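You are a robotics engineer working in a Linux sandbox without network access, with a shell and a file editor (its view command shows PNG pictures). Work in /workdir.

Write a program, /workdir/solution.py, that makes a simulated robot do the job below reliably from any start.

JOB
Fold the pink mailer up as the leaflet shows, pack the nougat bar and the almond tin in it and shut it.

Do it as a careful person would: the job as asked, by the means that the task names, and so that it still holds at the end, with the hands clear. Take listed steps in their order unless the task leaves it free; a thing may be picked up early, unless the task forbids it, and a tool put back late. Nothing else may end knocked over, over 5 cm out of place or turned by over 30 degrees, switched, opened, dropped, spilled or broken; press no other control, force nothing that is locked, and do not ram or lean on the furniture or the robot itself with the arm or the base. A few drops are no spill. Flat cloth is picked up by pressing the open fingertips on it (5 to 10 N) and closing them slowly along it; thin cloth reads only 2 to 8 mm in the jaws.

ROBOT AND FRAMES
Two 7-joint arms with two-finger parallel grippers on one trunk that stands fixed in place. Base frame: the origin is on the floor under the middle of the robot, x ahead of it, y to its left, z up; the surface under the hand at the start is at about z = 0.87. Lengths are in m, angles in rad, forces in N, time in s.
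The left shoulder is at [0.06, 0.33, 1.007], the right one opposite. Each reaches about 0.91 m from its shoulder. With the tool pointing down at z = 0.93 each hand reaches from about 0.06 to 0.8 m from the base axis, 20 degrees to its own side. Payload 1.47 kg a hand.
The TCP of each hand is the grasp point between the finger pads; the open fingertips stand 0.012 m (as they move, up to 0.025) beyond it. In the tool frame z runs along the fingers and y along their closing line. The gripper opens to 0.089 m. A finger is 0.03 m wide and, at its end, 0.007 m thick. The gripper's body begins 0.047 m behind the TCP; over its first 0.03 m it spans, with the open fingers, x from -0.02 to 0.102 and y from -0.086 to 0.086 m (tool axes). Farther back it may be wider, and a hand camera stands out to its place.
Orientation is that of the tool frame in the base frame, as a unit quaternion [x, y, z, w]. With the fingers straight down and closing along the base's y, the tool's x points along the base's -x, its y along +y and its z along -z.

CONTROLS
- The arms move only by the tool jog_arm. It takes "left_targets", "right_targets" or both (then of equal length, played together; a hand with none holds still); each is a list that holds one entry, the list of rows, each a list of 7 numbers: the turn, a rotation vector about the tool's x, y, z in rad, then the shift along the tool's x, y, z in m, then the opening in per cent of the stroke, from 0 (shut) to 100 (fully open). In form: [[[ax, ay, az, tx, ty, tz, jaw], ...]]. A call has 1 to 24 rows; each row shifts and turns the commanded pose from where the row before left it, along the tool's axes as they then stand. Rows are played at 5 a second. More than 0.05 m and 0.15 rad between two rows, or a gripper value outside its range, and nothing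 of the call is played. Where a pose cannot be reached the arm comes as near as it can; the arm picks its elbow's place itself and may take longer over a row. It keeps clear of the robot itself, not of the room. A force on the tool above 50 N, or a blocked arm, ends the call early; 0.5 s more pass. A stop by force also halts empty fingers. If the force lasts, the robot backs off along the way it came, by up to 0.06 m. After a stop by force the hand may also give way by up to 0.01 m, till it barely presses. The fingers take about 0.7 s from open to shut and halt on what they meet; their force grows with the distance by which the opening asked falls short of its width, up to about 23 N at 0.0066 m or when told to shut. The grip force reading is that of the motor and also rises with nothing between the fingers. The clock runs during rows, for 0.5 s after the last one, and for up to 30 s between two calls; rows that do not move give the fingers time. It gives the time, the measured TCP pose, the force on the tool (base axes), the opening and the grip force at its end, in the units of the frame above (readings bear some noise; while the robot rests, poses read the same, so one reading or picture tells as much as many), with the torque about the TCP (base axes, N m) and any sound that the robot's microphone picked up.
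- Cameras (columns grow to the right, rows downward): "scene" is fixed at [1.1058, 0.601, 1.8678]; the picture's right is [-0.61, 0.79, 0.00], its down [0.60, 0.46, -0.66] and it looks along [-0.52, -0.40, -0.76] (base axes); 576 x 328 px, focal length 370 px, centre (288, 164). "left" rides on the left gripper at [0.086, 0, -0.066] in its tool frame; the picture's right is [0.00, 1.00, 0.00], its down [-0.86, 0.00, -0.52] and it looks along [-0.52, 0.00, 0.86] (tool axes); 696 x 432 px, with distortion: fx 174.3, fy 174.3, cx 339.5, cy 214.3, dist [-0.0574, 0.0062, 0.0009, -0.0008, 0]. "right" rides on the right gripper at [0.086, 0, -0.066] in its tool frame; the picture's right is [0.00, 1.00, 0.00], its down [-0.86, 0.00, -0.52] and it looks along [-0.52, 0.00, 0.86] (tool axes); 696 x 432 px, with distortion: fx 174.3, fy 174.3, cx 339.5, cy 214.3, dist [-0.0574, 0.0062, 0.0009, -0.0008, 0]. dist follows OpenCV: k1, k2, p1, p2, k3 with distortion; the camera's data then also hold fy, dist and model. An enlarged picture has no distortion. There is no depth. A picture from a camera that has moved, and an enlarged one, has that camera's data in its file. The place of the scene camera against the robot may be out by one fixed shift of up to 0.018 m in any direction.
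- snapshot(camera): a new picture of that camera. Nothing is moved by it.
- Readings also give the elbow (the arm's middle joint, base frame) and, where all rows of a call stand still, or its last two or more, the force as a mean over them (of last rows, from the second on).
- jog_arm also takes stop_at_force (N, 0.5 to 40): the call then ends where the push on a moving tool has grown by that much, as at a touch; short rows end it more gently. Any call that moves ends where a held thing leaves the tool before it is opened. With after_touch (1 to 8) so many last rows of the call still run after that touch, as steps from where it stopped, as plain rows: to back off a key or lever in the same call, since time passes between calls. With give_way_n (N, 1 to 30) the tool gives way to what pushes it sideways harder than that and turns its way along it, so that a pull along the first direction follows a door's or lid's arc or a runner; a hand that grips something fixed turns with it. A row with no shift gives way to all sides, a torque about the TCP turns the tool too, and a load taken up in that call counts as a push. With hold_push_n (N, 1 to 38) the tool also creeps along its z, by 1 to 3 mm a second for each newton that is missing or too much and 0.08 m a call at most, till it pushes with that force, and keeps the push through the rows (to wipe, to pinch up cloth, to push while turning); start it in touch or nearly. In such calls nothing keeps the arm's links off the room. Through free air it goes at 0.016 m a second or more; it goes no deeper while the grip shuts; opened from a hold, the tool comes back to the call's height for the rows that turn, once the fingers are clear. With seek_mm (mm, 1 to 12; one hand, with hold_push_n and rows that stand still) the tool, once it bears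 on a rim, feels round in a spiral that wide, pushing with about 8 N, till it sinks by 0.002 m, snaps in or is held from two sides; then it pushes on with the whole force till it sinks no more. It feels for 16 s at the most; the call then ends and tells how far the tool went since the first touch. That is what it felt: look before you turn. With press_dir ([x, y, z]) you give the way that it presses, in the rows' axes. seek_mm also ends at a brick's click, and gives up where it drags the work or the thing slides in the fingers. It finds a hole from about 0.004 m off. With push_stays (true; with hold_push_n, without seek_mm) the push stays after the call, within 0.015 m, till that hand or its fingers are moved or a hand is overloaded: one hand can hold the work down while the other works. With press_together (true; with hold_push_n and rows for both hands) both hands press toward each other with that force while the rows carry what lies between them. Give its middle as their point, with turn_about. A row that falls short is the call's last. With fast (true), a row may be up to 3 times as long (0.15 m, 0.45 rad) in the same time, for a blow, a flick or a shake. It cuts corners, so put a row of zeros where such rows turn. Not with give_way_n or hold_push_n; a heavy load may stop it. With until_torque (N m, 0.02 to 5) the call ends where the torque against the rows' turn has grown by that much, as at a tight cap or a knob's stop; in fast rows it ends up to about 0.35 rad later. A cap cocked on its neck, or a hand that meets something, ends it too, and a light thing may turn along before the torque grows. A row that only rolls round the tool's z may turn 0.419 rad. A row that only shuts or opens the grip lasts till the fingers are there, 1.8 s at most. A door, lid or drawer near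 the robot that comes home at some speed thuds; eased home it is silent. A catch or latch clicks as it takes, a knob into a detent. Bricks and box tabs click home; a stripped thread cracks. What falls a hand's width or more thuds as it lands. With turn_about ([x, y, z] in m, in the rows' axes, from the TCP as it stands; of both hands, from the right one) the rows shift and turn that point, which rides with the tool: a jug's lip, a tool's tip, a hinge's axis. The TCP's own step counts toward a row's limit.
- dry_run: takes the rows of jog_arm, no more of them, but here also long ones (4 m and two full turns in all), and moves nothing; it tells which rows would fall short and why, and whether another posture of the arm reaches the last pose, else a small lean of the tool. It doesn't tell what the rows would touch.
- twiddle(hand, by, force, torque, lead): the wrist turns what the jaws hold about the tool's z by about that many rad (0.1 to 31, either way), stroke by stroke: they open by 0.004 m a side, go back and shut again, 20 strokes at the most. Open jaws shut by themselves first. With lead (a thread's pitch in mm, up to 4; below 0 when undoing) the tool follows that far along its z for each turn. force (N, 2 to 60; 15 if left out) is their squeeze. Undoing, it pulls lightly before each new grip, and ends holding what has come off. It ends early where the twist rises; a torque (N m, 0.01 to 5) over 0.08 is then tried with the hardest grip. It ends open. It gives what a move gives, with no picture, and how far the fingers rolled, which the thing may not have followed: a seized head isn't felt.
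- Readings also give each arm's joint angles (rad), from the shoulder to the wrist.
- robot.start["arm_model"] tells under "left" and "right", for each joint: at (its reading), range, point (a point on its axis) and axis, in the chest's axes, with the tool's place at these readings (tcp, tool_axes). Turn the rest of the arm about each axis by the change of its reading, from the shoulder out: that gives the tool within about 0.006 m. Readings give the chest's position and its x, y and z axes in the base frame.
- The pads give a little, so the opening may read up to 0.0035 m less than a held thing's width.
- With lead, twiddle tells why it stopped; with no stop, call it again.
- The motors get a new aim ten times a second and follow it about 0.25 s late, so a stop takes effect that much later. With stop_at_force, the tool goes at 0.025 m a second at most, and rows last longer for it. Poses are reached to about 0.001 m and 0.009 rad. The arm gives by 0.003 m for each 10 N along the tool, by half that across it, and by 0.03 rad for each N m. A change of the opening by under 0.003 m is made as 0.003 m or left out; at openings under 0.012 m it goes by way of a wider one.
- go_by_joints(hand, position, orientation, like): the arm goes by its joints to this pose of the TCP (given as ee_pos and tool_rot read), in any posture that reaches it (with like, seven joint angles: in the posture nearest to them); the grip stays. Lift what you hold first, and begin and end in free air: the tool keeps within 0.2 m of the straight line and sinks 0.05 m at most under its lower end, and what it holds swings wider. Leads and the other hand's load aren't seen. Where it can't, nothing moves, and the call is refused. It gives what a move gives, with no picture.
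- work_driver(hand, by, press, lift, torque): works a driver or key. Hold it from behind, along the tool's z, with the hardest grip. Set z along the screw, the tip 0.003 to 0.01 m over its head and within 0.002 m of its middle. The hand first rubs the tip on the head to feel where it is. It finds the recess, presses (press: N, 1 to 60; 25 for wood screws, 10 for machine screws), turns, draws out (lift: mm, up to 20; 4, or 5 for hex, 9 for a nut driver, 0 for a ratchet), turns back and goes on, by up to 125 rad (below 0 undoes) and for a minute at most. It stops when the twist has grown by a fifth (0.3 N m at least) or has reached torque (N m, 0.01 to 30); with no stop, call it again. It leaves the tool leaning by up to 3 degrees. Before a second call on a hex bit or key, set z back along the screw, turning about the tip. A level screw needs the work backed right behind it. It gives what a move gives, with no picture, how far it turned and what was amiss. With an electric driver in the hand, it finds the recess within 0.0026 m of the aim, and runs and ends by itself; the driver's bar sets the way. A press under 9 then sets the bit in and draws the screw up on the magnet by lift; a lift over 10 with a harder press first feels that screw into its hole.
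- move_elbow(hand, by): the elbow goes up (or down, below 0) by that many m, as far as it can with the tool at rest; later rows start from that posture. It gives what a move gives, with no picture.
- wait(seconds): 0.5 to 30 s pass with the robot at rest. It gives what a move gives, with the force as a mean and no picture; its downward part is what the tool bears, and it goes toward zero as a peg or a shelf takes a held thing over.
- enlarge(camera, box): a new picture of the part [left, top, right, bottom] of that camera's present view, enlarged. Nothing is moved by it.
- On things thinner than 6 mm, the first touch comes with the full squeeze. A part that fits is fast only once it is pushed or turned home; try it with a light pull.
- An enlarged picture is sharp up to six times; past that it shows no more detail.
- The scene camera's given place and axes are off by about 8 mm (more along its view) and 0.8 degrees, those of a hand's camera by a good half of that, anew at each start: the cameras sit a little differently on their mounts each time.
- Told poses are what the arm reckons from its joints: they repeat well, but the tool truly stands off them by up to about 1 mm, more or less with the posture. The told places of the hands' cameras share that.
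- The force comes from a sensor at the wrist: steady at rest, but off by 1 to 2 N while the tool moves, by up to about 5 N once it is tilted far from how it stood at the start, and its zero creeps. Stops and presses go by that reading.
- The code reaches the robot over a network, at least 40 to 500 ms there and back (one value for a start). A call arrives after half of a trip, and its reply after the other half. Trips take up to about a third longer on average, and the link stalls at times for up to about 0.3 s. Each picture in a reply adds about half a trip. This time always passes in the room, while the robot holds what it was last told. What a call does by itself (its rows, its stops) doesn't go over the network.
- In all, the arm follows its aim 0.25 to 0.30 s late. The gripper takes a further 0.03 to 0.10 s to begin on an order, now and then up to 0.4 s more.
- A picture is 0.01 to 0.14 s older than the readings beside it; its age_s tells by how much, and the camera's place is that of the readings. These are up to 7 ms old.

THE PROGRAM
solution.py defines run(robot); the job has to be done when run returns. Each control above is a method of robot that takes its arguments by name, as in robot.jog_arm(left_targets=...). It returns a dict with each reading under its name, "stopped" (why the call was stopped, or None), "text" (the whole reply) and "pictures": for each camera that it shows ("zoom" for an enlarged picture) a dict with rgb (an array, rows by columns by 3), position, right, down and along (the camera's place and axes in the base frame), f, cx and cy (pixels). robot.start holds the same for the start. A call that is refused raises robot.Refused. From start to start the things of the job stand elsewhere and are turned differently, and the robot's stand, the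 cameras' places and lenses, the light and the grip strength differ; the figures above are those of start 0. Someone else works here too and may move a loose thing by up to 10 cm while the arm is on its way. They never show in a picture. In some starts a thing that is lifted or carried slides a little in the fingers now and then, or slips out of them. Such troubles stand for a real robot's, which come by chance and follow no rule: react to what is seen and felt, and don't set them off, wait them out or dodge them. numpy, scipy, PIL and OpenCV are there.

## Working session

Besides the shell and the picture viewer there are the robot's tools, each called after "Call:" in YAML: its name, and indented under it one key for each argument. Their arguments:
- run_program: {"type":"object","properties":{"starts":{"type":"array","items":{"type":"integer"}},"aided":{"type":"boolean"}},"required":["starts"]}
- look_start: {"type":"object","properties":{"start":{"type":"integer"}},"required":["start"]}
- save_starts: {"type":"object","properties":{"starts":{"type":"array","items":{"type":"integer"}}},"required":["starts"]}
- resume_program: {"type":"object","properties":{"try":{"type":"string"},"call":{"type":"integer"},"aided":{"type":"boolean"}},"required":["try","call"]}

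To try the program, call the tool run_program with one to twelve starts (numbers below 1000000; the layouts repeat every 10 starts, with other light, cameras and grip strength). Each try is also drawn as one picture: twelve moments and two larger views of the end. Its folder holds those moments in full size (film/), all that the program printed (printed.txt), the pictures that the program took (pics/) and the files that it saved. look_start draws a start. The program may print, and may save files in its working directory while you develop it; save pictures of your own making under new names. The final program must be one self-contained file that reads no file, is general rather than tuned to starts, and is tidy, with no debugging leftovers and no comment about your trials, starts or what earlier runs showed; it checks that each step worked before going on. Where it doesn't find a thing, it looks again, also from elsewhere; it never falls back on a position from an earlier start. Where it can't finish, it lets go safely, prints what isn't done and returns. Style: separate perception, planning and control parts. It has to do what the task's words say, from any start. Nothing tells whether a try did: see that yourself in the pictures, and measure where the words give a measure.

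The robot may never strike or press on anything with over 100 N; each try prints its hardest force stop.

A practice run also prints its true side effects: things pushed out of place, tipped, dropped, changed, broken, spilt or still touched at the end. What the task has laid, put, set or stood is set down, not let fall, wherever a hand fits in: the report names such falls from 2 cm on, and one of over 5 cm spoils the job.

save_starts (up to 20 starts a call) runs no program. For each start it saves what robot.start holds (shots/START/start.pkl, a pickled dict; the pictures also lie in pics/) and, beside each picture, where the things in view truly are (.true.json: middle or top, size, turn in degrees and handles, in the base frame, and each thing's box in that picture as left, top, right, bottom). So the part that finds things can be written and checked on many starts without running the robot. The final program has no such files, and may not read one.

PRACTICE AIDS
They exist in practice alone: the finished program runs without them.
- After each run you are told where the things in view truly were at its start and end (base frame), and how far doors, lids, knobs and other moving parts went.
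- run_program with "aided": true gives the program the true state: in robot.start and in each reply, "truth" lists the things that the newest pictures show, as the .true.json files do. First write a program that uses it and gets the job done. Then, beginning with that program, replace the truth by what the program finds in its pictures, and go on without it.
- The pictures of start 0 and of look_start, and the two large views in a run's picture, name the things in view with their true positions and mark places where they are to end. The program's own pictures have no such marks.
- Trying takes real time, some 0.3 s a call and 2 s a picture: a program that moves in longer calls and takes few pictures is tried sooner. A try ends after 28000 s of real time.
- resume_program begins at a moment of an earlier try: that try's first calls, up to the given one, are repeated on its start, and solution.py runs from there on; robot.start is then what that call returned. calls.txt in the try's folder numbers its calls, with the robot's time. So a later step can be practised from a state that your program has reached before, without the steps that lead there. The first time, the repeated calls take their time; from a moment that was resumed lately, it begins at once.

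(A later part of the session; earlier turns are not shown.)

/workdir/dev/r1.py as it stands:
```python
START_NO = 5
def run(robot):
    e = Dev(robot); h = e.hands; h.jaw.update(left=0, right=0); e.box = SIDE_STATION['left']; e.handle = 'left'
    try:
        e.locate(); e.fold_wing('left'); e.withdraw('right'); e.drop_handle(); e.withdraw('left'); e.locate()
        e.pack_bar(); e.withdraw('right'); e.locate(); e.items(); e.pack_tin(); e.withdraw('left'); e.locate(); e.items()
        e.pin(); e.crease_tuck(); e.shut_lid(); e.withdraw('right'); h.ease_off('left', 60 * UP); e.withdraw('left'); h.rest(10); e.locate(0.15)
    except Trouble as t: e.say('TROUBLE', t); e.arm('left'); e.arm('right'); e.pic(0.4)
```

```bash
cd /workdir; ls; ls dev; wc -l dev/*.py; cat dev/mk.sh; cat dev/geom.py
```

```text
__pycache__
dev
pics
runs
shots
solution.py
start0
base.py
chk.py
chk2.py
ctl.py
dbg.py
e1.py
e2.py
e3.py
ex.py
geom.py
job.py
kin.py
kk.py
mk.sh
plan.py
r1.py
rect.py
t1.py
t2.py
x1.py
x2.py
   46 dev/base.py
   53 dev/chk.py
   10 dev/chk2.py
  155 dev/ctl.py
   47 dev/dbg.py
   16 dev/e1.py
   23 dev/e2.py
   40 dev/e3.py
   23 dev/ex.py
  206 dev/geom.py
  285 dev/job.py
   70 dev/kin.py
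   23 dev/kk.py
  296 dev/plan.py
    8 dev/r1.py
   17 dev/rect.py
    8 dev/t1.py
   18 dev/t2.py
   50 dev/x1.py
   39 dev/x2.py
 1433 total
#!/bin/bash
cd /workdir/dev; cat geom.py ctl.py plan.py job.py dbg.py x2.py r1.py > ../solution.py; python3 -m py_compile ../solution.py
import numpy as np
import cv2
from scipy.spatial.transform import Rotation

MM = 0.001
UP = np.array([0.0, 0.0, 1.0])


def unit(v):
    v = np.asarray(v, float)
    return v / np.linalg.norm(v)


def turn(axis, angle):
    """Rotation matrix for `angle` rad about the unit vector `axis`."""
    x, y, z = axis
    k = np.array([[0.0, -z, y], [z, 0.0, -x], [-y, x, 0.0]])
    return np.eye(3) + np.sin(angle) * k + (1.0 - np.cos(angle)) * k @ k


def rotvec(matrix):
    return Rotation.from_matrix(matrix).as_rotvec()


def from_rotvec(w):
    angle = np.linalg.norm(w)
    return np.eye(3) if angle < 1e-12 else turn(np.asarray(w) / angle, angle)


def wrap(angle):
    return (angle + np.pi) % (2.0 * np.pi) - np.pi


def heading(degrees):
    a = np.radians(degrees)
    return np.array([np.cos(a), np.sin(a), 0.0])


def tool_attitude(camera, lean=0.0, toward=0.0):
    """A tool that points down with its camera at heading `camera`, its top then leant
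    by `lean` toward the heading `toward` (all in degrees)."""
    x = heading(camera)
    upright = np.column_stack([x, np.cross(-UP, x), -UP])
    return turn(heading(toward + 90.0), np.radians(lean)) @ upright


class Pose:
    """A frame lying on the table: origin and yaw."""

    def __init__(self, x, y, z, yaw):
        self.origin = np.array([x, y, z], float)
        self.yaw = float(wrap(yaw))
        self.axes = turn(UP, self.yaw)

    def point(self, millimetres):
        return self.origin + np.asarray(millimetres, float) @ self.axes.T * MM

    def local(self, point):
        return (np.asarray(point) - self.origin) @ self.axes / MM


# ----------------------------------------------------------------------------------------
# The mailer. Millimetres in the blank's own frame: the origin is under the middle of the
# floor panel, y points toward the lid and x along the long walls.
# ----------------------------------------------------------------------------------------

CARD = 2.7
HALF_X, HALF_Y, WALL = 88.4, 56.5, 62.7
EAR_X, EAR_TIP = 85.0, 137.5
TOP_X, INNER_X, SIDE_TIP = 151.2, 158.3, 219.0
LID_Y, TUCK_Y, TUCK_TIP = 119.2, 228.9, 287.0
WING_X, WING_TIP = 77.2, 131.0
SIDES = {'right': 1, 'left': -1}


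class Panel:
    """A flat piece that hangs on `parent` by a crease through `pivot`; `out` points from
    the crease into the piece while the blank is flat."""

    def __init__(self, parent, pivot, out, outline):
        self.parent = parent
        self.pivot = np.array([*pivot, CARD / 2.0])
        self.out = np.array([*out, 0.0])
        self.axis = np.cross(self.out, UP)
        self.outline = np.array(outline, float)


def cut_blank():
    def both(half):
        return half + [(-x, y) for x, y in reversed(half)]

    notch = [(11.0 * np.cos(a), -LID_Y + 11.0 * np.sin(a)) for a in np.linspace(0, np.pi / 2, 4)[:3]]
    corner = [(52.5 + 20.0 * np.cos(a), 267.0 + 20.0 * np.sin(a)) for a in np.linspace(0, np.pi / 2, 5)]
    panels = {
        'floor': Panel(None, (0, 0), (0, 1), both([(HALF_X, -HALF_Y), (HALF_X, HALF_Y)])),
        'front': Panel('floor', (0, -HALF_Y), (0, -1), both([(EAR_X, -HALF_Y), (EAR_X, -LID_Y)] + notch)),
        'back': Panel('floor', (0, HALF_Y), (0, 1), both([(EAR_X, HALF_Y), (EAR_X, LID_Y)])),
        'lid': Panel('back', (0, LID_Y), (0, 1), both([(WING_X, LID_Y), (WING_X, TUCK_Y)])),
        'tuck': Panel('lid', (0, TUCK_Y), (0, 1), both([(72.5, TUCK_Y)] + corner)),
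    }
    ear = [(EAR_X, 60.0), (134.0, 60.0), (EAR_TIP, 63.5), (EAR_TIP, 101.0), (112.0, 115.5), (EAR_X, 117.5)]
    wing = [(WING_X, 121.5), (90.0, 124.5), (105.0, 133.0), (119.0, 149.0), (WING_TIP, 168.0),
            (WING_TIP, 203.0), (WING_X, 222.0)]
    for side, s in SIDES.items():
        def strip(x0, y0, x1, y1):
            return [(s * x0, -y0), (s * x1, -y1), (s * x1, y1), (s * x0, y0)]

        panels[side + ' outer'] = Panel('floor', (s * HALF_X, 0), (s, 0), strip(HALF_X, 57.5, TOP_X, 57.5))
        panels[side + ' top'] = Panel(side + ' outer', (s * TOP_X, 0), (s, 0), strip(TOP_X, 53.7, INNER_X, 53.5))
        panels[side + ' inner'] = Panel(side + ' top', (s * INNER_X, 0), (s, 0), strip(INNER_X, 53.5, SIDE_TIP, 51.0))
        panels[side + ' wing'] = Panel('lid', (s * WING_X, 0), (s, 0), [(s * x, y) for x, y in wing])
        for wall, e in (('front', -1), ('back', 1)):
            panels[f'{side} {wall} ear'] = Panel(wall, (s * EAR_X, 0), (s, 0), [(s * x, e * y) for x, y in ear])
    return panels


PANELS = cut_blank()


def fold(angles):
    """For each panel the (rotation, shift) that takes it from the flat blank to its place
    at these crease angles (degrees; creases not named are flat)."""
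    placed = {'floor': (np.eye(3), np.zeros(3))}
    for name, panel in PANELS.items():
        if panel.parent:
            rot, shift = placed[panel.parent]
            own = turn(panel.axis, np.radians(angles.get(name, 0.0)))
            placed[name] = (rot @ own, rot @ (panel.pivot - own @ panel.pivot) + shift)
    return placed


# ----------------------------------------------------------------------------------------
# The robot's shape
# ----------------------------------------------------------------------------------------

STROKE = 88.9
SHOULDER = {'left': np.array([0.06, 0.33, 1.007]), 'right': np.array([0.06, -0.33, 1.007])}


def tip_length(opening):
    """How far the fingertips stand beyond the TCP at this opening (both in mm)."""
    return np.sqrt(55.0 ** 2 - (opening / 2.0 - 9.0) ** 2) - 29.8


class ArmModel:
    """Kinematics of one arm, from the robot's own description of its joints."""

    def __init__(self, start, hand):
        model = start['arm_model'][hand]
        chest, axes = np.array(start['chest position']), np.array(start['chest axes']).T
        self.zero = np.array(model['at'])
        self.limits = np.array(model['range'])
        self.points = np.array(model['point']) @ axes.T + chest
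        self.axes = np.array([unit(a) for a in np.array(model['axis']) @ axes.T])
        self.tcp = axes @ np.array(model['tcp']) + chest
        self.attitude = Rotation.from_matrix(axes @ np.array(model['tool_axes']).T).as_matrix()

    def forward(self, joints):
        """TCP, tool attitude, and a point and the direction of each joint's axis."""
        rot, shift, points, axes = np.eye(3), np.zeros(3), [], []
        for point, axis, angle in zip(self.points, self.axes, joints - self.zero):
            points.append(rot @ point + shift)
            axes.append(rot @ axis)
            own = turn(axis, angle)
            rot, shift = rot @ own, rot @ (point - own @ point) + shift
        return rot @ self.tcp + shift, rot @ self.attitude, np.array(points), np.array(axes)

    def inverse(self, position, attitude, joints, easy=None):
        """Joints near `joints` for this pose, drawn toward `easy`; None if out of reach."""
        joints = np.array(joints, float)
        for step in range(60):
            tcp, rot, points, axes = self.forward(joints)
            error = np.r_[position - tcp, 0.3 * rotvec(attitude @ rot.T)]
            settling = easy is None or step >= 20
            if settling and np.linalg.norm(error) < 3e-4:
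                return joints
            jacobian = np.vstack([np.cross(axes, tcp - points).T, 0.3 * axes.T])
            solver = jacobian.T @ np.linalg.inv(jacobian @ jacobian.T + 1e-4 * np.eye(6))
            change = solver @ error
            if not settling:
                change += (np.eye(7) - solver @ jacobian) @ (0.3 * (easy - joints))
            change *= min(1.0, 0.4 / max(np.abs(change).max(), 1e-9))
            joints = np.clip(joints + change, self.limits[:, 0] + 0.05, self.limits[:, 1] - 0.05)
        return None

    def posture(self, position, attitude):
        """The plain elbow-up posture for a pose, or None."""
        offset = position - self.points[0]
        bearing = np.arctan2(offset[1], offset[0])
        sense = np.sign(self.axes[0][2])
        roll = sense * wrap(bearing - twist_of(attitude))
        easy = np.array([sense * bearing, 0.2, 0.0, 1.5, 0.0, 1.4, np.clip(roll, -2.8, 2.8)])
        return self.inverse(position, attitude, easy, easy)


def swing_of(attitude):
    """The rotation vector that leans a tool pointing down into this attitude."""
    axis = np.cross(-UP, attitude[:, 2])
    size = np.linalg.norm(axis)
    return axis if size < 1e-9 else axis / size * np.arctan2(size, -attitude[2, 2])


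def twist_of(attitude):
    """The heading (rad) of the tool's camera once the lean is taken out."""
    x = from_rotvec(swing_of(attitude)).T @ attitude[:, 0]
    return np.arctan2(x[1], x[0])
```

```bash
cd /workdir; cat dev/ctl.py
```

```text
# ----------------------------------------------------------------------------------------
# Control: moving the hands
# ----------------------------------------------------------------------------------------

HANDS = ('left', 'right')
ROW_S = 0.2
MAX_ROWS = 24


class Trouble(Exception):
    """A step did not go as it should."""


class Slipped(Trouble):
    """What was between the fingers has left them."""


class Hands:
    """Plays tool paths on the robot and keeps track of what each hand was last told."""

    def __init__(self, robot):
        self.robot = robot
        self.reading = robot.start
        self.clicks = 0
        self.models = {hand: ArmModel(robot.start, hand) for hand in HANDS}
        self.aim = {hand: self.pose(hand) for hand in HANDS}
        self.jaw = {hand: min(STROKE, self.opening(hand)) for hand in HANDS}

    def pose(self, hand):
        return (np.array(self.reading[hand + '_ee_pos'], float),
                Rotation.from_quat(self.reading[hand + '_tool_rot']).as_matrix())

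    def opening(self, hand):
        return self.reading[hand + '_opening'] / MM

    def joints(self, hand):
        return np.array(self.reading[hand + '_joint angles'], float)

    def force(self, hand):
        return np.array(self.reading.get(hand + '_mean force', self.reading[hand + '_ft_force']), float)

    def rest(self, seconds=0.5):
        self.reading = self.robot.wait(seconds=seconds)

    def take_bearings(self, hand):
        """Go on from where the hand truly is."""
        self.aim[hand] = self.pose(hand)

    def ease_off(self, hand, offset):
        """Leaves a contact by `offset` (mm, base axes) and takes fresh bearings in free air."""
        self.move(hand, [self.shifted(hand, offset)], speed=0.06, dwell=1)
        self.take_bearings(hand)

    def rows(self, hand, path, speed, spin):
        """Rows that lead through `path`, a list of (position, attitude, opening) in which None
        stands for "as before", and the pose and opening that each row ends at."""
        position, attitude = self.aim[hand]
        jaw = self.jaw[hand]
        rows, marks = [], []
        for goal, goal_attitude, goal_jaw in path:
            goal = position if goal is None else np.asarray(goal, float)
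            goal_attitude = attitude if goal_attitude is None else goal_attitude
            goal_jaw = jaw if goal_jaw is None else goal_jaw
            origin, first_jaw = position, jaw
            swing, twist = swing_of(attitude), twist_of(attitude)
            more_swing = swing_of(goal_attitude) - swing
            more_twist = self.roll_between(hand, (position, attitude), (goal, goal_attitude))
            count = int(np.ceil(max(1.0, np.linalg.norm(goal - origin) / (speed * ROW_S),
                                    (np.linalg.norm(more_swing) + abs(more_twist)) / (spin * ROW_S))))
            for part in np.arange(1, count + 1) / count:
                there = origin + (goal - origin) * part
                turned = from_rotvec(swing + more_swing * part) @ tool_attitude(np.degrees(twist + more_twist * part))
                jaw = first_jaw + (goal_jaw - first_jaw) * part
                row = [*rotvec(attitude.T @ turned), *(attitude.T @ (there - position)),
                       np.clip(100.0 * jaw / STROKE, 0.0, 100.0)]
                rows.append([float(value) for value in row])
                position, attitude = there, turned
                marks.append((position, attitude, jaw))
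        return rows, marks

    @staticmethod
    def roll_between(hand, first, second):
        """The roll from one pose to another that does not wind the last joint past its stop."""
        short = wrap(twist_of(second[1]) - twist_of(first[1]))
        if abs(short) < 0.6:
            return short

        def unwound(position, attitude):
            offset = position - 0.25 * attitude[:, 2] - SHOULDER[hand]
            bearing = np.arctan2(offset[1], offset[0])
            return bearing + wrap(twist_of(attitude) - bearing)

        return unwound(*second) - unwound(*first)

    def move(self, hand, path, speed=0.2, spin=0.7, dwell=0, **options):
        """Moves one hand along a path; tells whether a touch that was asked for ended it."""
        return self.move_together({hand: path}, speed, spin, dwell, **options)

    def brush(self, hand, path, **options):
        """Moves open jaws that touch things on both sides; the robot may take that for a lost grip."""
        for waypoint in path:
            for _ in range(4):
                try:
                    self.move(hand, [waypoint], **options)
                    break
                except Slipped:
                    pass

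    def move_together(self, paths, speed=0.2, spin=0.7, dwell=0, **options):
        plans = {hand: self.rows(hand, path, speed, spin) for hand, path in paths.items()}
        length = max(len(rows) for rows, _ in plans.values()) + dwell
        for rows, marks in plans.values():
            rows += [[0.0] * 6 + [rows[-1][6]]] * (length - len(rows))
            marks += [marks[-1]] * (length - len(marks))
        calls = -(-length // MAX_ROWS)
        cuts = [length * k // calls for k in range(calls + 1)]
        for begin, end in zip(cuts, cuts[1:]):
            targets = {hand + '_targets': [rows[begin:end]] for hand, (rows, _) in plans.items()}
            self.reading = self.robot.jog_arm(**targets, **options)
            stopped, short = self.reading['stopped'], 'out of reach' in self.reading['text']
            self.clicks += sum(line.count('click') for line in self.reading['text'].splitlines() if line.startswith('heard'))
            for hand, (_, marks) in plans.items():
                self.aim[hand], self.jaw[hand] = marks[end - 1][:2], marks[end - 1][2]
                if stopped or short or 'hold_push_n' in options:
                    self.take_bearings(hand)
            if short:
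                raise Trouble('a pose was out of reach')
            if stopped and 'left the tool' in stopped:
                raise Slipped(stopped)
            if stopped and 'changed by as much' not in stopped:
                raise Trouble(stopped)
            if stopped:
                return True
        return False

    def push(self, hand, path, direction, newtons, **options):
        """Moves along a path while pushing toward `direction` (base axes) with a steady force."""
        way = self.aim[hand][1].T @ unit(direction)
        return self.move(hand, path, hold_push_n=float(newtons), press_dir=[float(v) for v in way], **options)

    def shifted(self, hand, offset):
        """A waypoint `offset` (mm, base axes) from the hand's aim."""
        return self.aim[hand][0] + np.asarray(offset, float) * MM, None, None

    def untwist(self, hand):
        """Brings the arm back to its plain posture, from wherever leaning the tool has swung it."""
        position, attitude = self.aim[hand]
        plain = self.models[hand].posture(position, attitude)
        if plain is not None and np.abs(plain - self.joints(hand)).max() > 0.6:
            self.reading = self.robot.go_by_joints(
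                hand=hand, position=position.tolist(), like=plain.tolist(),
                orientation=Rotation.from_matrix(attitude).as_quat().tolist())
            self.take_bearings(hand)
```

```bash
cd /workdir; cat dev/plan.py
```

```text
# ----------------------------------------------------------------------------------------
# Planning: where the fingers go. A waypoint is (TCP, attitude, opening); those planned
# here are in the blank's frame and in millimetres.
# ----------------------------------------------------------------------------------------

ALONG, LIDWARD = np.array([1.0, 0.0, 0.0]), np.array([0.0, 1.0, 0.0])
WALLS = {'front': -1.0, 'back': 1.0}
TIP_CORNERS = np.array([(x * width, y * thick, -back) for x in (-1, 1) for y in (-1, 1)
                        for width, thick, back in ((16.0, 6.5, 0.0), (8.0, 13.5, 8.0))])


def stance(point, attitude, opening, finger=None):
    """The waypoint that has the middle between the fingertips at `point`; with `finger`, a
    direction, the tip of the pad on that side instead."""
    offset = np.array([0.0, 0.0, tip_length(opening)])
    if finger is not None:
        offset[1] = np.sign(attitude[:, 1] @ finger) * opening / 2.0
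    return np.asarray(point, float) - attitude @ offset, attitude, opening


def against(point, normal, attitude):
    """The shut fingertips just touching a surface, their middle over `point`."""
    return stance(point - (TIP_CORNERS @ attitude.T @ normal).min() * normal, attitude, 0.0)


def touching(point, normal, attitude):
    """The shut fingertips just touching a surface, their foremost corner at `point`."""
    corners = TIP_CORNERS @ attitude.T
    depth = corners @ normal
    foremost = np.average(corners, 0, np.exp((depth.min() - depth) / 1.5))
    return stance(point - foremost + (foremost @ normal - depth.min()) * normal, attitude, 0.0)


def moved(waypoint, offset):
    return waypoint[0] + offset, *waypoint[1:]


def on_panel(name, angles, flat_point):
    """Where a point of the flat blank lies once its panel is folded."""
    rot, shift = fold(angles)[name]
    return rot @ np.asarray(flat_point, float) + shift


def behind(name, angles, flat_point, attitude, gap=0.0):
    """The shut fingertips `gap` off a point of a panel's outer face."""
    normal = -fold(angles)[name][0][:, 2]
    return against(on_panel(name, angles, [*flat_point, -gap]), normal, attitude)


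def pushed_to(name, angles, tcp, attitude):
    """The angle to which shut fingertips at this pose have pushed a panel from behind."""
    panel = PANELS[name]
    rot, shift = fold(angles)[panel.parent]
    corners = (stance(np.zeros(3), attitude, 0.0)[0] * -1.0 + tcp + TIP_CORNERS @ attitude.T - shift) @ rot - panel.pivot
    out, up = corners @ panel.out, corners[:, 2]
    return np.degrees(np.max(np.arctan2(up, out) + np.arcsin(CARD / 2.0 / np.hypot(out, up))))


def steps(first, last, size):
    """Values from `first` (left out) to `last`, no more than `size` apart."""
    return np.linspace(first, last, int(np.ceil(abs(last - first) / size)) + 1)[1:]


def between(first, last, turn_by, part):
    return Pose(*(first.origin + (last.origin - first.origin) * part), first.yaw + turn_by * part)


# --- sliding the flat blank under a fingertip of each hand

DRAG_RADIUS = 135.0
MAX_SKEW = np.radians(60.0)


def reaching(hand, places):
    """A tool attitude (base frame) that reaches all these places on the table."""
    offsets = np.array(places) - SHOULDER[hand]
    bearing = np.degrees(np.arctan2(offsets[:, 1].mean(), offsets[:, 0].mean()))
    lean = np.clip((np.linalg.norm(offsets[:, :2], axis=1).max() - 0.65) * 170.0, 0.0, 22.0)
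    return tool_attitude(bearing, lean, bearing + 180.0)


def plan_stroke(blank, goal):
    """One stroke toward `goal`: the poses of the blank, and each hand's spot on it and attitude.
    The blank is first brought to the goal's place, where it has room, and turned there."""
    wanted = wrap(goal.yaw - blank.yaw)
    there = Pose(*goal.origin, blank.yaw)
    options = []
    for bearing in np.r_[-42.0:43.0:7.0, 138.0:223.0:7.0]:
        skew = wrap(blank.yaw + np.radians(bearing - 90.0))
        if abs(skew) > MAX_SKEW:
            continue
        spots = {'left': DRAG_RADIUS * heading(bearing), 'right': -DRAG_RADIUS * heading(bearing)}
        turn_by = np.clip(skew + wanted, -MAX_SKEW, MAX_SKEW) - skew
        poses = [blank, there] + [between(there, there, angle, 1.0) for angle in steps(0.0, turn_by, 0.2)]
        places = {hand: [pose.point(spots[hand]) for pose in poses] for hand in HANDS}
        strain = max(np.linalg.norm((place - SHOULDER[hand])[:2]) for hand in HANDS for place in places[hand])
        cost = abs(wanted - turn_by) + 0.1 * abs(skew) + 30.0 * max(0.0, strain - 0.72)
        options.append((cost, poses, spots, {hand: reaching(hand, places[hand]) for hand in HANDS}))
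    return min(options, key=lambda option: option[0])[1:]


def drag_stance(blank, spot, attitude, height):
    """The waypoint (base frame) with the shut fingertips `height` over a spot of the blank."""
    tcp, _, opening = against(blank.point(spot + (CARD + height) * UP) / MM, UP, attitude)
    return tcp * MM, attitude, opening


# --- the long walls: each is pried off the table by the free edge of its last panel

WORK_X = -32.0
FREE_EDGE = {'front': ('front', -LID_Y), 'back': ('tuck', TUCK_TIP)}


def floor_stance(wall):
    """Holding the floor down, out of the way of this wall."""
    away = -90.0 * WALLS[wall]
    return against(np.array([WORK_X, -15.0 * WALLS[wall], CARD]), UP, tool_attitude(away, 20.0, away))


def lid_stance():
    """Holding the flat lid down while the tuck flap is pried up."""
    return against(np.array([WORK_X, 160.0, CARD]), UP, tool_attitude(-120.0, 25.0, -65.0))


def from_wall(wall, lean):
    return tool_attitude(180.0, lean, 90.0 * WALLS[wall])


def pry_stance(wall, angle, gap=0.0):
    """The face of one pad on the free edge, whose panel is raised by `angle`."""
    name, edge = FREE_EDGE[wall]
    point = on_panel(name, {name: angle}, [WORK_X, edge + gap * WALLS[wall], 0.0])
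    return stance(point, from_wall(wall, 5.0), 50.0, WALLS[wall] * LIDWARD)


def scoop_stance(wall, angle, overlap):
    """One pad as a ramp under the free edge, `overlap` in from it."""
    point = on_panel(wall, {wall: angle}, [WORK_X, FREE_EDGE[wall][1] - overlap * WALLS[wall], 0.0])
    point[2] = max(point[2], 6.0)
    return stance(point, from_wall(wall, 38.0), 44.0, WALLS[wall] * LIDWARD)


def wall_stance(wall, angle, radius, lean=48.0, gap=0.0):
    """The shut fingertips behind a long wall, `radius` from its crease."""
    return behind(wall, {wall: angle}, (WORK_X, WALLS[wall] * (HALF_Y + radius)), from_wall(wall, lean), gap)


# --- the front wall as a handle

HANDLE_X = 52.0


def handle_stance(side, opening):
    """Astride the upright front wall, at the end that leaves this side of the box free."""
    return stance([-SIDES[side] * HANDLE_X, -HALF_Y, 32.0], tool_attitude(90.0 + 90.0 * SIDES[side]), opening)


def tilted(waypoint, side, angle):
    """A waypoint that rides with the blank as this side is raised about the far side's edge."""
    pivot, rot = -SIDES[side] * SIDE_TIP * ALONG, turn(-SIDES[side] * LIDWARD, np.radians(angle))
    return pivot + rot @ (waypoint[0] - pivot), rot @ waypoint[1], waypoint[2]


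# --- ears and side walls


def from_side(side, lean, azimuth=0.0, twist=0.0):
    """A tool that comes from this side of the box, its camera to the front; `azimuth` swings its
    top toward the lid, and `twist` its camera toward the box."""
    toward = azimuth if side == 'right' else 180.0 - azimuth
    return tool_attitude(-90.0 - twist * SIDES[side], lean, toward)


def ear_stance(side, wall, walls, angle, gap=0.0):
    """The shut fingertips behind an ear. The back ear is first reached under the lid's wing."""
    name = f'{side} {wall} ear'
    part = np.interp(angle, (25.0, 105.0), (0.0, 1.0))
    first, last = ((24.0, 12.0, 0.0),) * 2 if wall == 'front' else ((50.0, 5.0, 50.0), (24.0, -12.0, 5.0))
    point = SIDES[side] * (EAR_X + 39.0), WALLS[wall] * (HALF_Y + 30.0)
    return behind(name, {**walls, name: angle}, point, from_side(side, *np.average([first, last], 0, [1.0 - part, part])), gap)


def chain_stance(side, angle):
    """The shut fingertips under the whole side piece, which is raised by `angle`."""
    name = side + ' outer'
    attitude = from_side(side, np.interp(angle, (30.0, 90.0), (45.0, 33.0)), 0.0, np.interp(angle, (30.0, 90.0), (45.0, 5.0)))
    return behind(name, {name: angle}, (SIDES[side] * (HALF_X + np.interp(angle, (20.0, 60.0), (118.0, 112.0))), -15.0), attitude)


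def roll_stance(side, x, z, lean, opening):
    """Astride the side wall, with the tip of the inner pad at (x, z)."""
    return stance([SIDES[side] * x, 0.0, z], from_side(side, lean), opening, -SIDES[side] * ALONG)


ROLL_X, RIM = 84.85, 65.5
ROLL_OVER = ((98.0, 114.0, 32.0, 20.0), (82.0, 116.0, 29.0, 38.0), (65.0, 111.0, 26.0, 54.0), (50.0, 100.0, 22.0, 64.0),
             (39.0, 85.0, 18.0, 64.0), (34.0, 68.0, 15.0, 61.0))
ROLL_IN = ((37.0, 51.0, 12.0, 56.0), (46.5, 37.5, 8.0, 45.0), (58.5, 30.0, 4.0, 32.0), (69.0, 28.5, 0.0, 21.5), (76.0, 32.0, 0.0, 14.0))


def nudge_stance(side, lean_of_lid):
    """Behind a lid wing, as if the lid stood on an upright back wall and leant back by so much."""
    return behind(side + ' wing', {'back': 90.0, 'lid': -lean_of_lid}, (SIDES[side] * 116.0, 185.0), from_side(side, 50.0, 5.0, 50.0))


def astride_roll(side, height, opening):
    return stance([SIDES[side] * ROLL_X, 0.0, height], from_side(side, 0.0), opening)


def roll_top_stance(side):
    return stance([SIDES[side] * (ROLL_X - 1.0), 0.0, RIM], from_side(side, 0.0), 0.0)


# --- the lid's wings

TRAY = {'front': 90.0, 'back': 89.0,
        **{f'{side} {part}': 90.0 for side in SIDES for part in ('outer', 'top', 'inner', 'front ear', 'back ear')}}
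LID_GIVE = {0.0: 6.0, 35.0: 18.0, 100.0: 16.0, 135.0: 5.0, 156.0: -5.0}
WING_TOOL = {30.0: (58.0, 38.0, 40.0), 80.0: (48.0, 15.0, 40.0), 125.0: (33.0, -10.0, 5.0)}


def wing_stance(side, lid, angle, gap=0.0):
    """A corner of the shut fingertips behind a wing, low down where it has little lever on the lid.
    The lid, at rest at the angle `lid`, still gives way to the push."""
    name = side + ' wing'
    attitude = from_side(side, *[np.interp(angle, list(WING_TOOL), column) for column in zip(*WING_TOOL.values())])
    angles = {**TRAY, 'lid': lid + (0.0 if gap else np.interp(angle, list(LID_GIVE), list(LID_GIVE.values()))), name: angle}
    point = on_panel(name, angles, [SIDES[side] * (WING_X + 28.0), LID_Y + 24.0, -gap])
    return touching(point, -fold(angles)[name][0][:, 2], attitude)


# --- packing: the bar goes along the front wall, the tin behind it

GRIP_HEIGHT = 4.0
BAR_WIDTH, TIN_WIDTH = 36.0, 55.0
BAR_SET_Y, BAR_Y, TIN_Y = -3.0, -29.0, 22.0


def setting_stance(y, camera, opening, height=0.0):
    return stance([0.0, y, CARD + GRIP_HEIGHT + height], tool_attitude(camera), opening)


def drawing_stance(inner_y, height=0.0):
    """One pad just outside the front wall, the other inside the box at `inner_y`."""
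    outer_y = -HALF_Y - 4.0
    return setting_stance((inner_y + outer_y) / 2.0, 180.0, inner_y - outer_y, 4.0 + height)


# --- the tuck flap and the lid

LID_X = -28.0
LID_LENGTH = TUCK_Y - LID_Y
PIN_LEAN = 14.0


def pin_stance():
    """Both open fingertips on the outer edge of the right side wall, clear of the lid."""
    attitude = tool_attitude(0.0, PIN_LEAN, 0.0)
    return stance(np.array([HALF_X + CARD / 2.0, 0.0, RIM]) + 11.5 * attitude[:, 0], attitude, 60.0)


def from_front(lean):
    return tool_attitude(180.0, lean, -90.0)


def tuck_stance(lid, tuck, opening, depth=28.0):
    """Astride the tuck flap, with the fingertips `depth` in from its free edge."""
    point = on_panel('tuck', {**TRAY, 'lid': lid, 'tuck': tuck}, [LID_X, TUCK_TIP - depth, CARD / 2.0])
    return stance(point, from_front(TRAY['back'] - 90.0 + lid + tuck), opening)


def lid_point(lid, inset):
    return on_panel('lid', {**TRAY, 'lid': lid}, [LID_X, TUCK_Y - inset, 0.0])


def closing_stance(lid, inset, lean, opening):
    """The back finger on the lid, `inset` from the tuck flap's crease."""
    return stance(lid_point(lid, inset), from_front(lean), opening, LIDWARD)


def tucking_stance(lid, tuck):
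    """The back finger on the lid and the front one holding the tuck flap bent in."""
    chord = lid_point(lid, 36.0) - on_panel('tuck', {**TRAY, 'lid': lid, 'tuck': tuck}, [LID_X, TUCK_Y + 35.0, 0.0])
    return closing_stance(lid, 36.0, np.degrees(np.arctan2(chord[2], chord[1])), np.linalg.norm(chord))


def closing_path(lid):
    """From behind the open lid to where the tuck flap's edge is about to enter the box."""
    swing = [closing_stance(angle, np.interp(angle, (-20.0, 30.0), (26.0, 36.0)), np.interp(angle, (-30.0, 30.0), (-38.0, -16.0)), 76.0)
             for angle in steps(lid - 12.0, 28.0, 8.0)]
    return swing + [tucking_stance(*angles) for angles in ((36.0, 72.0), (42.0, 88.0), (47.0, 103.0), (52.0, 116.0))]


ENTERING = ((56.0, 117.0), (60.0, 116.0), (63.0, 115.0), (66.0, 112.0))
```

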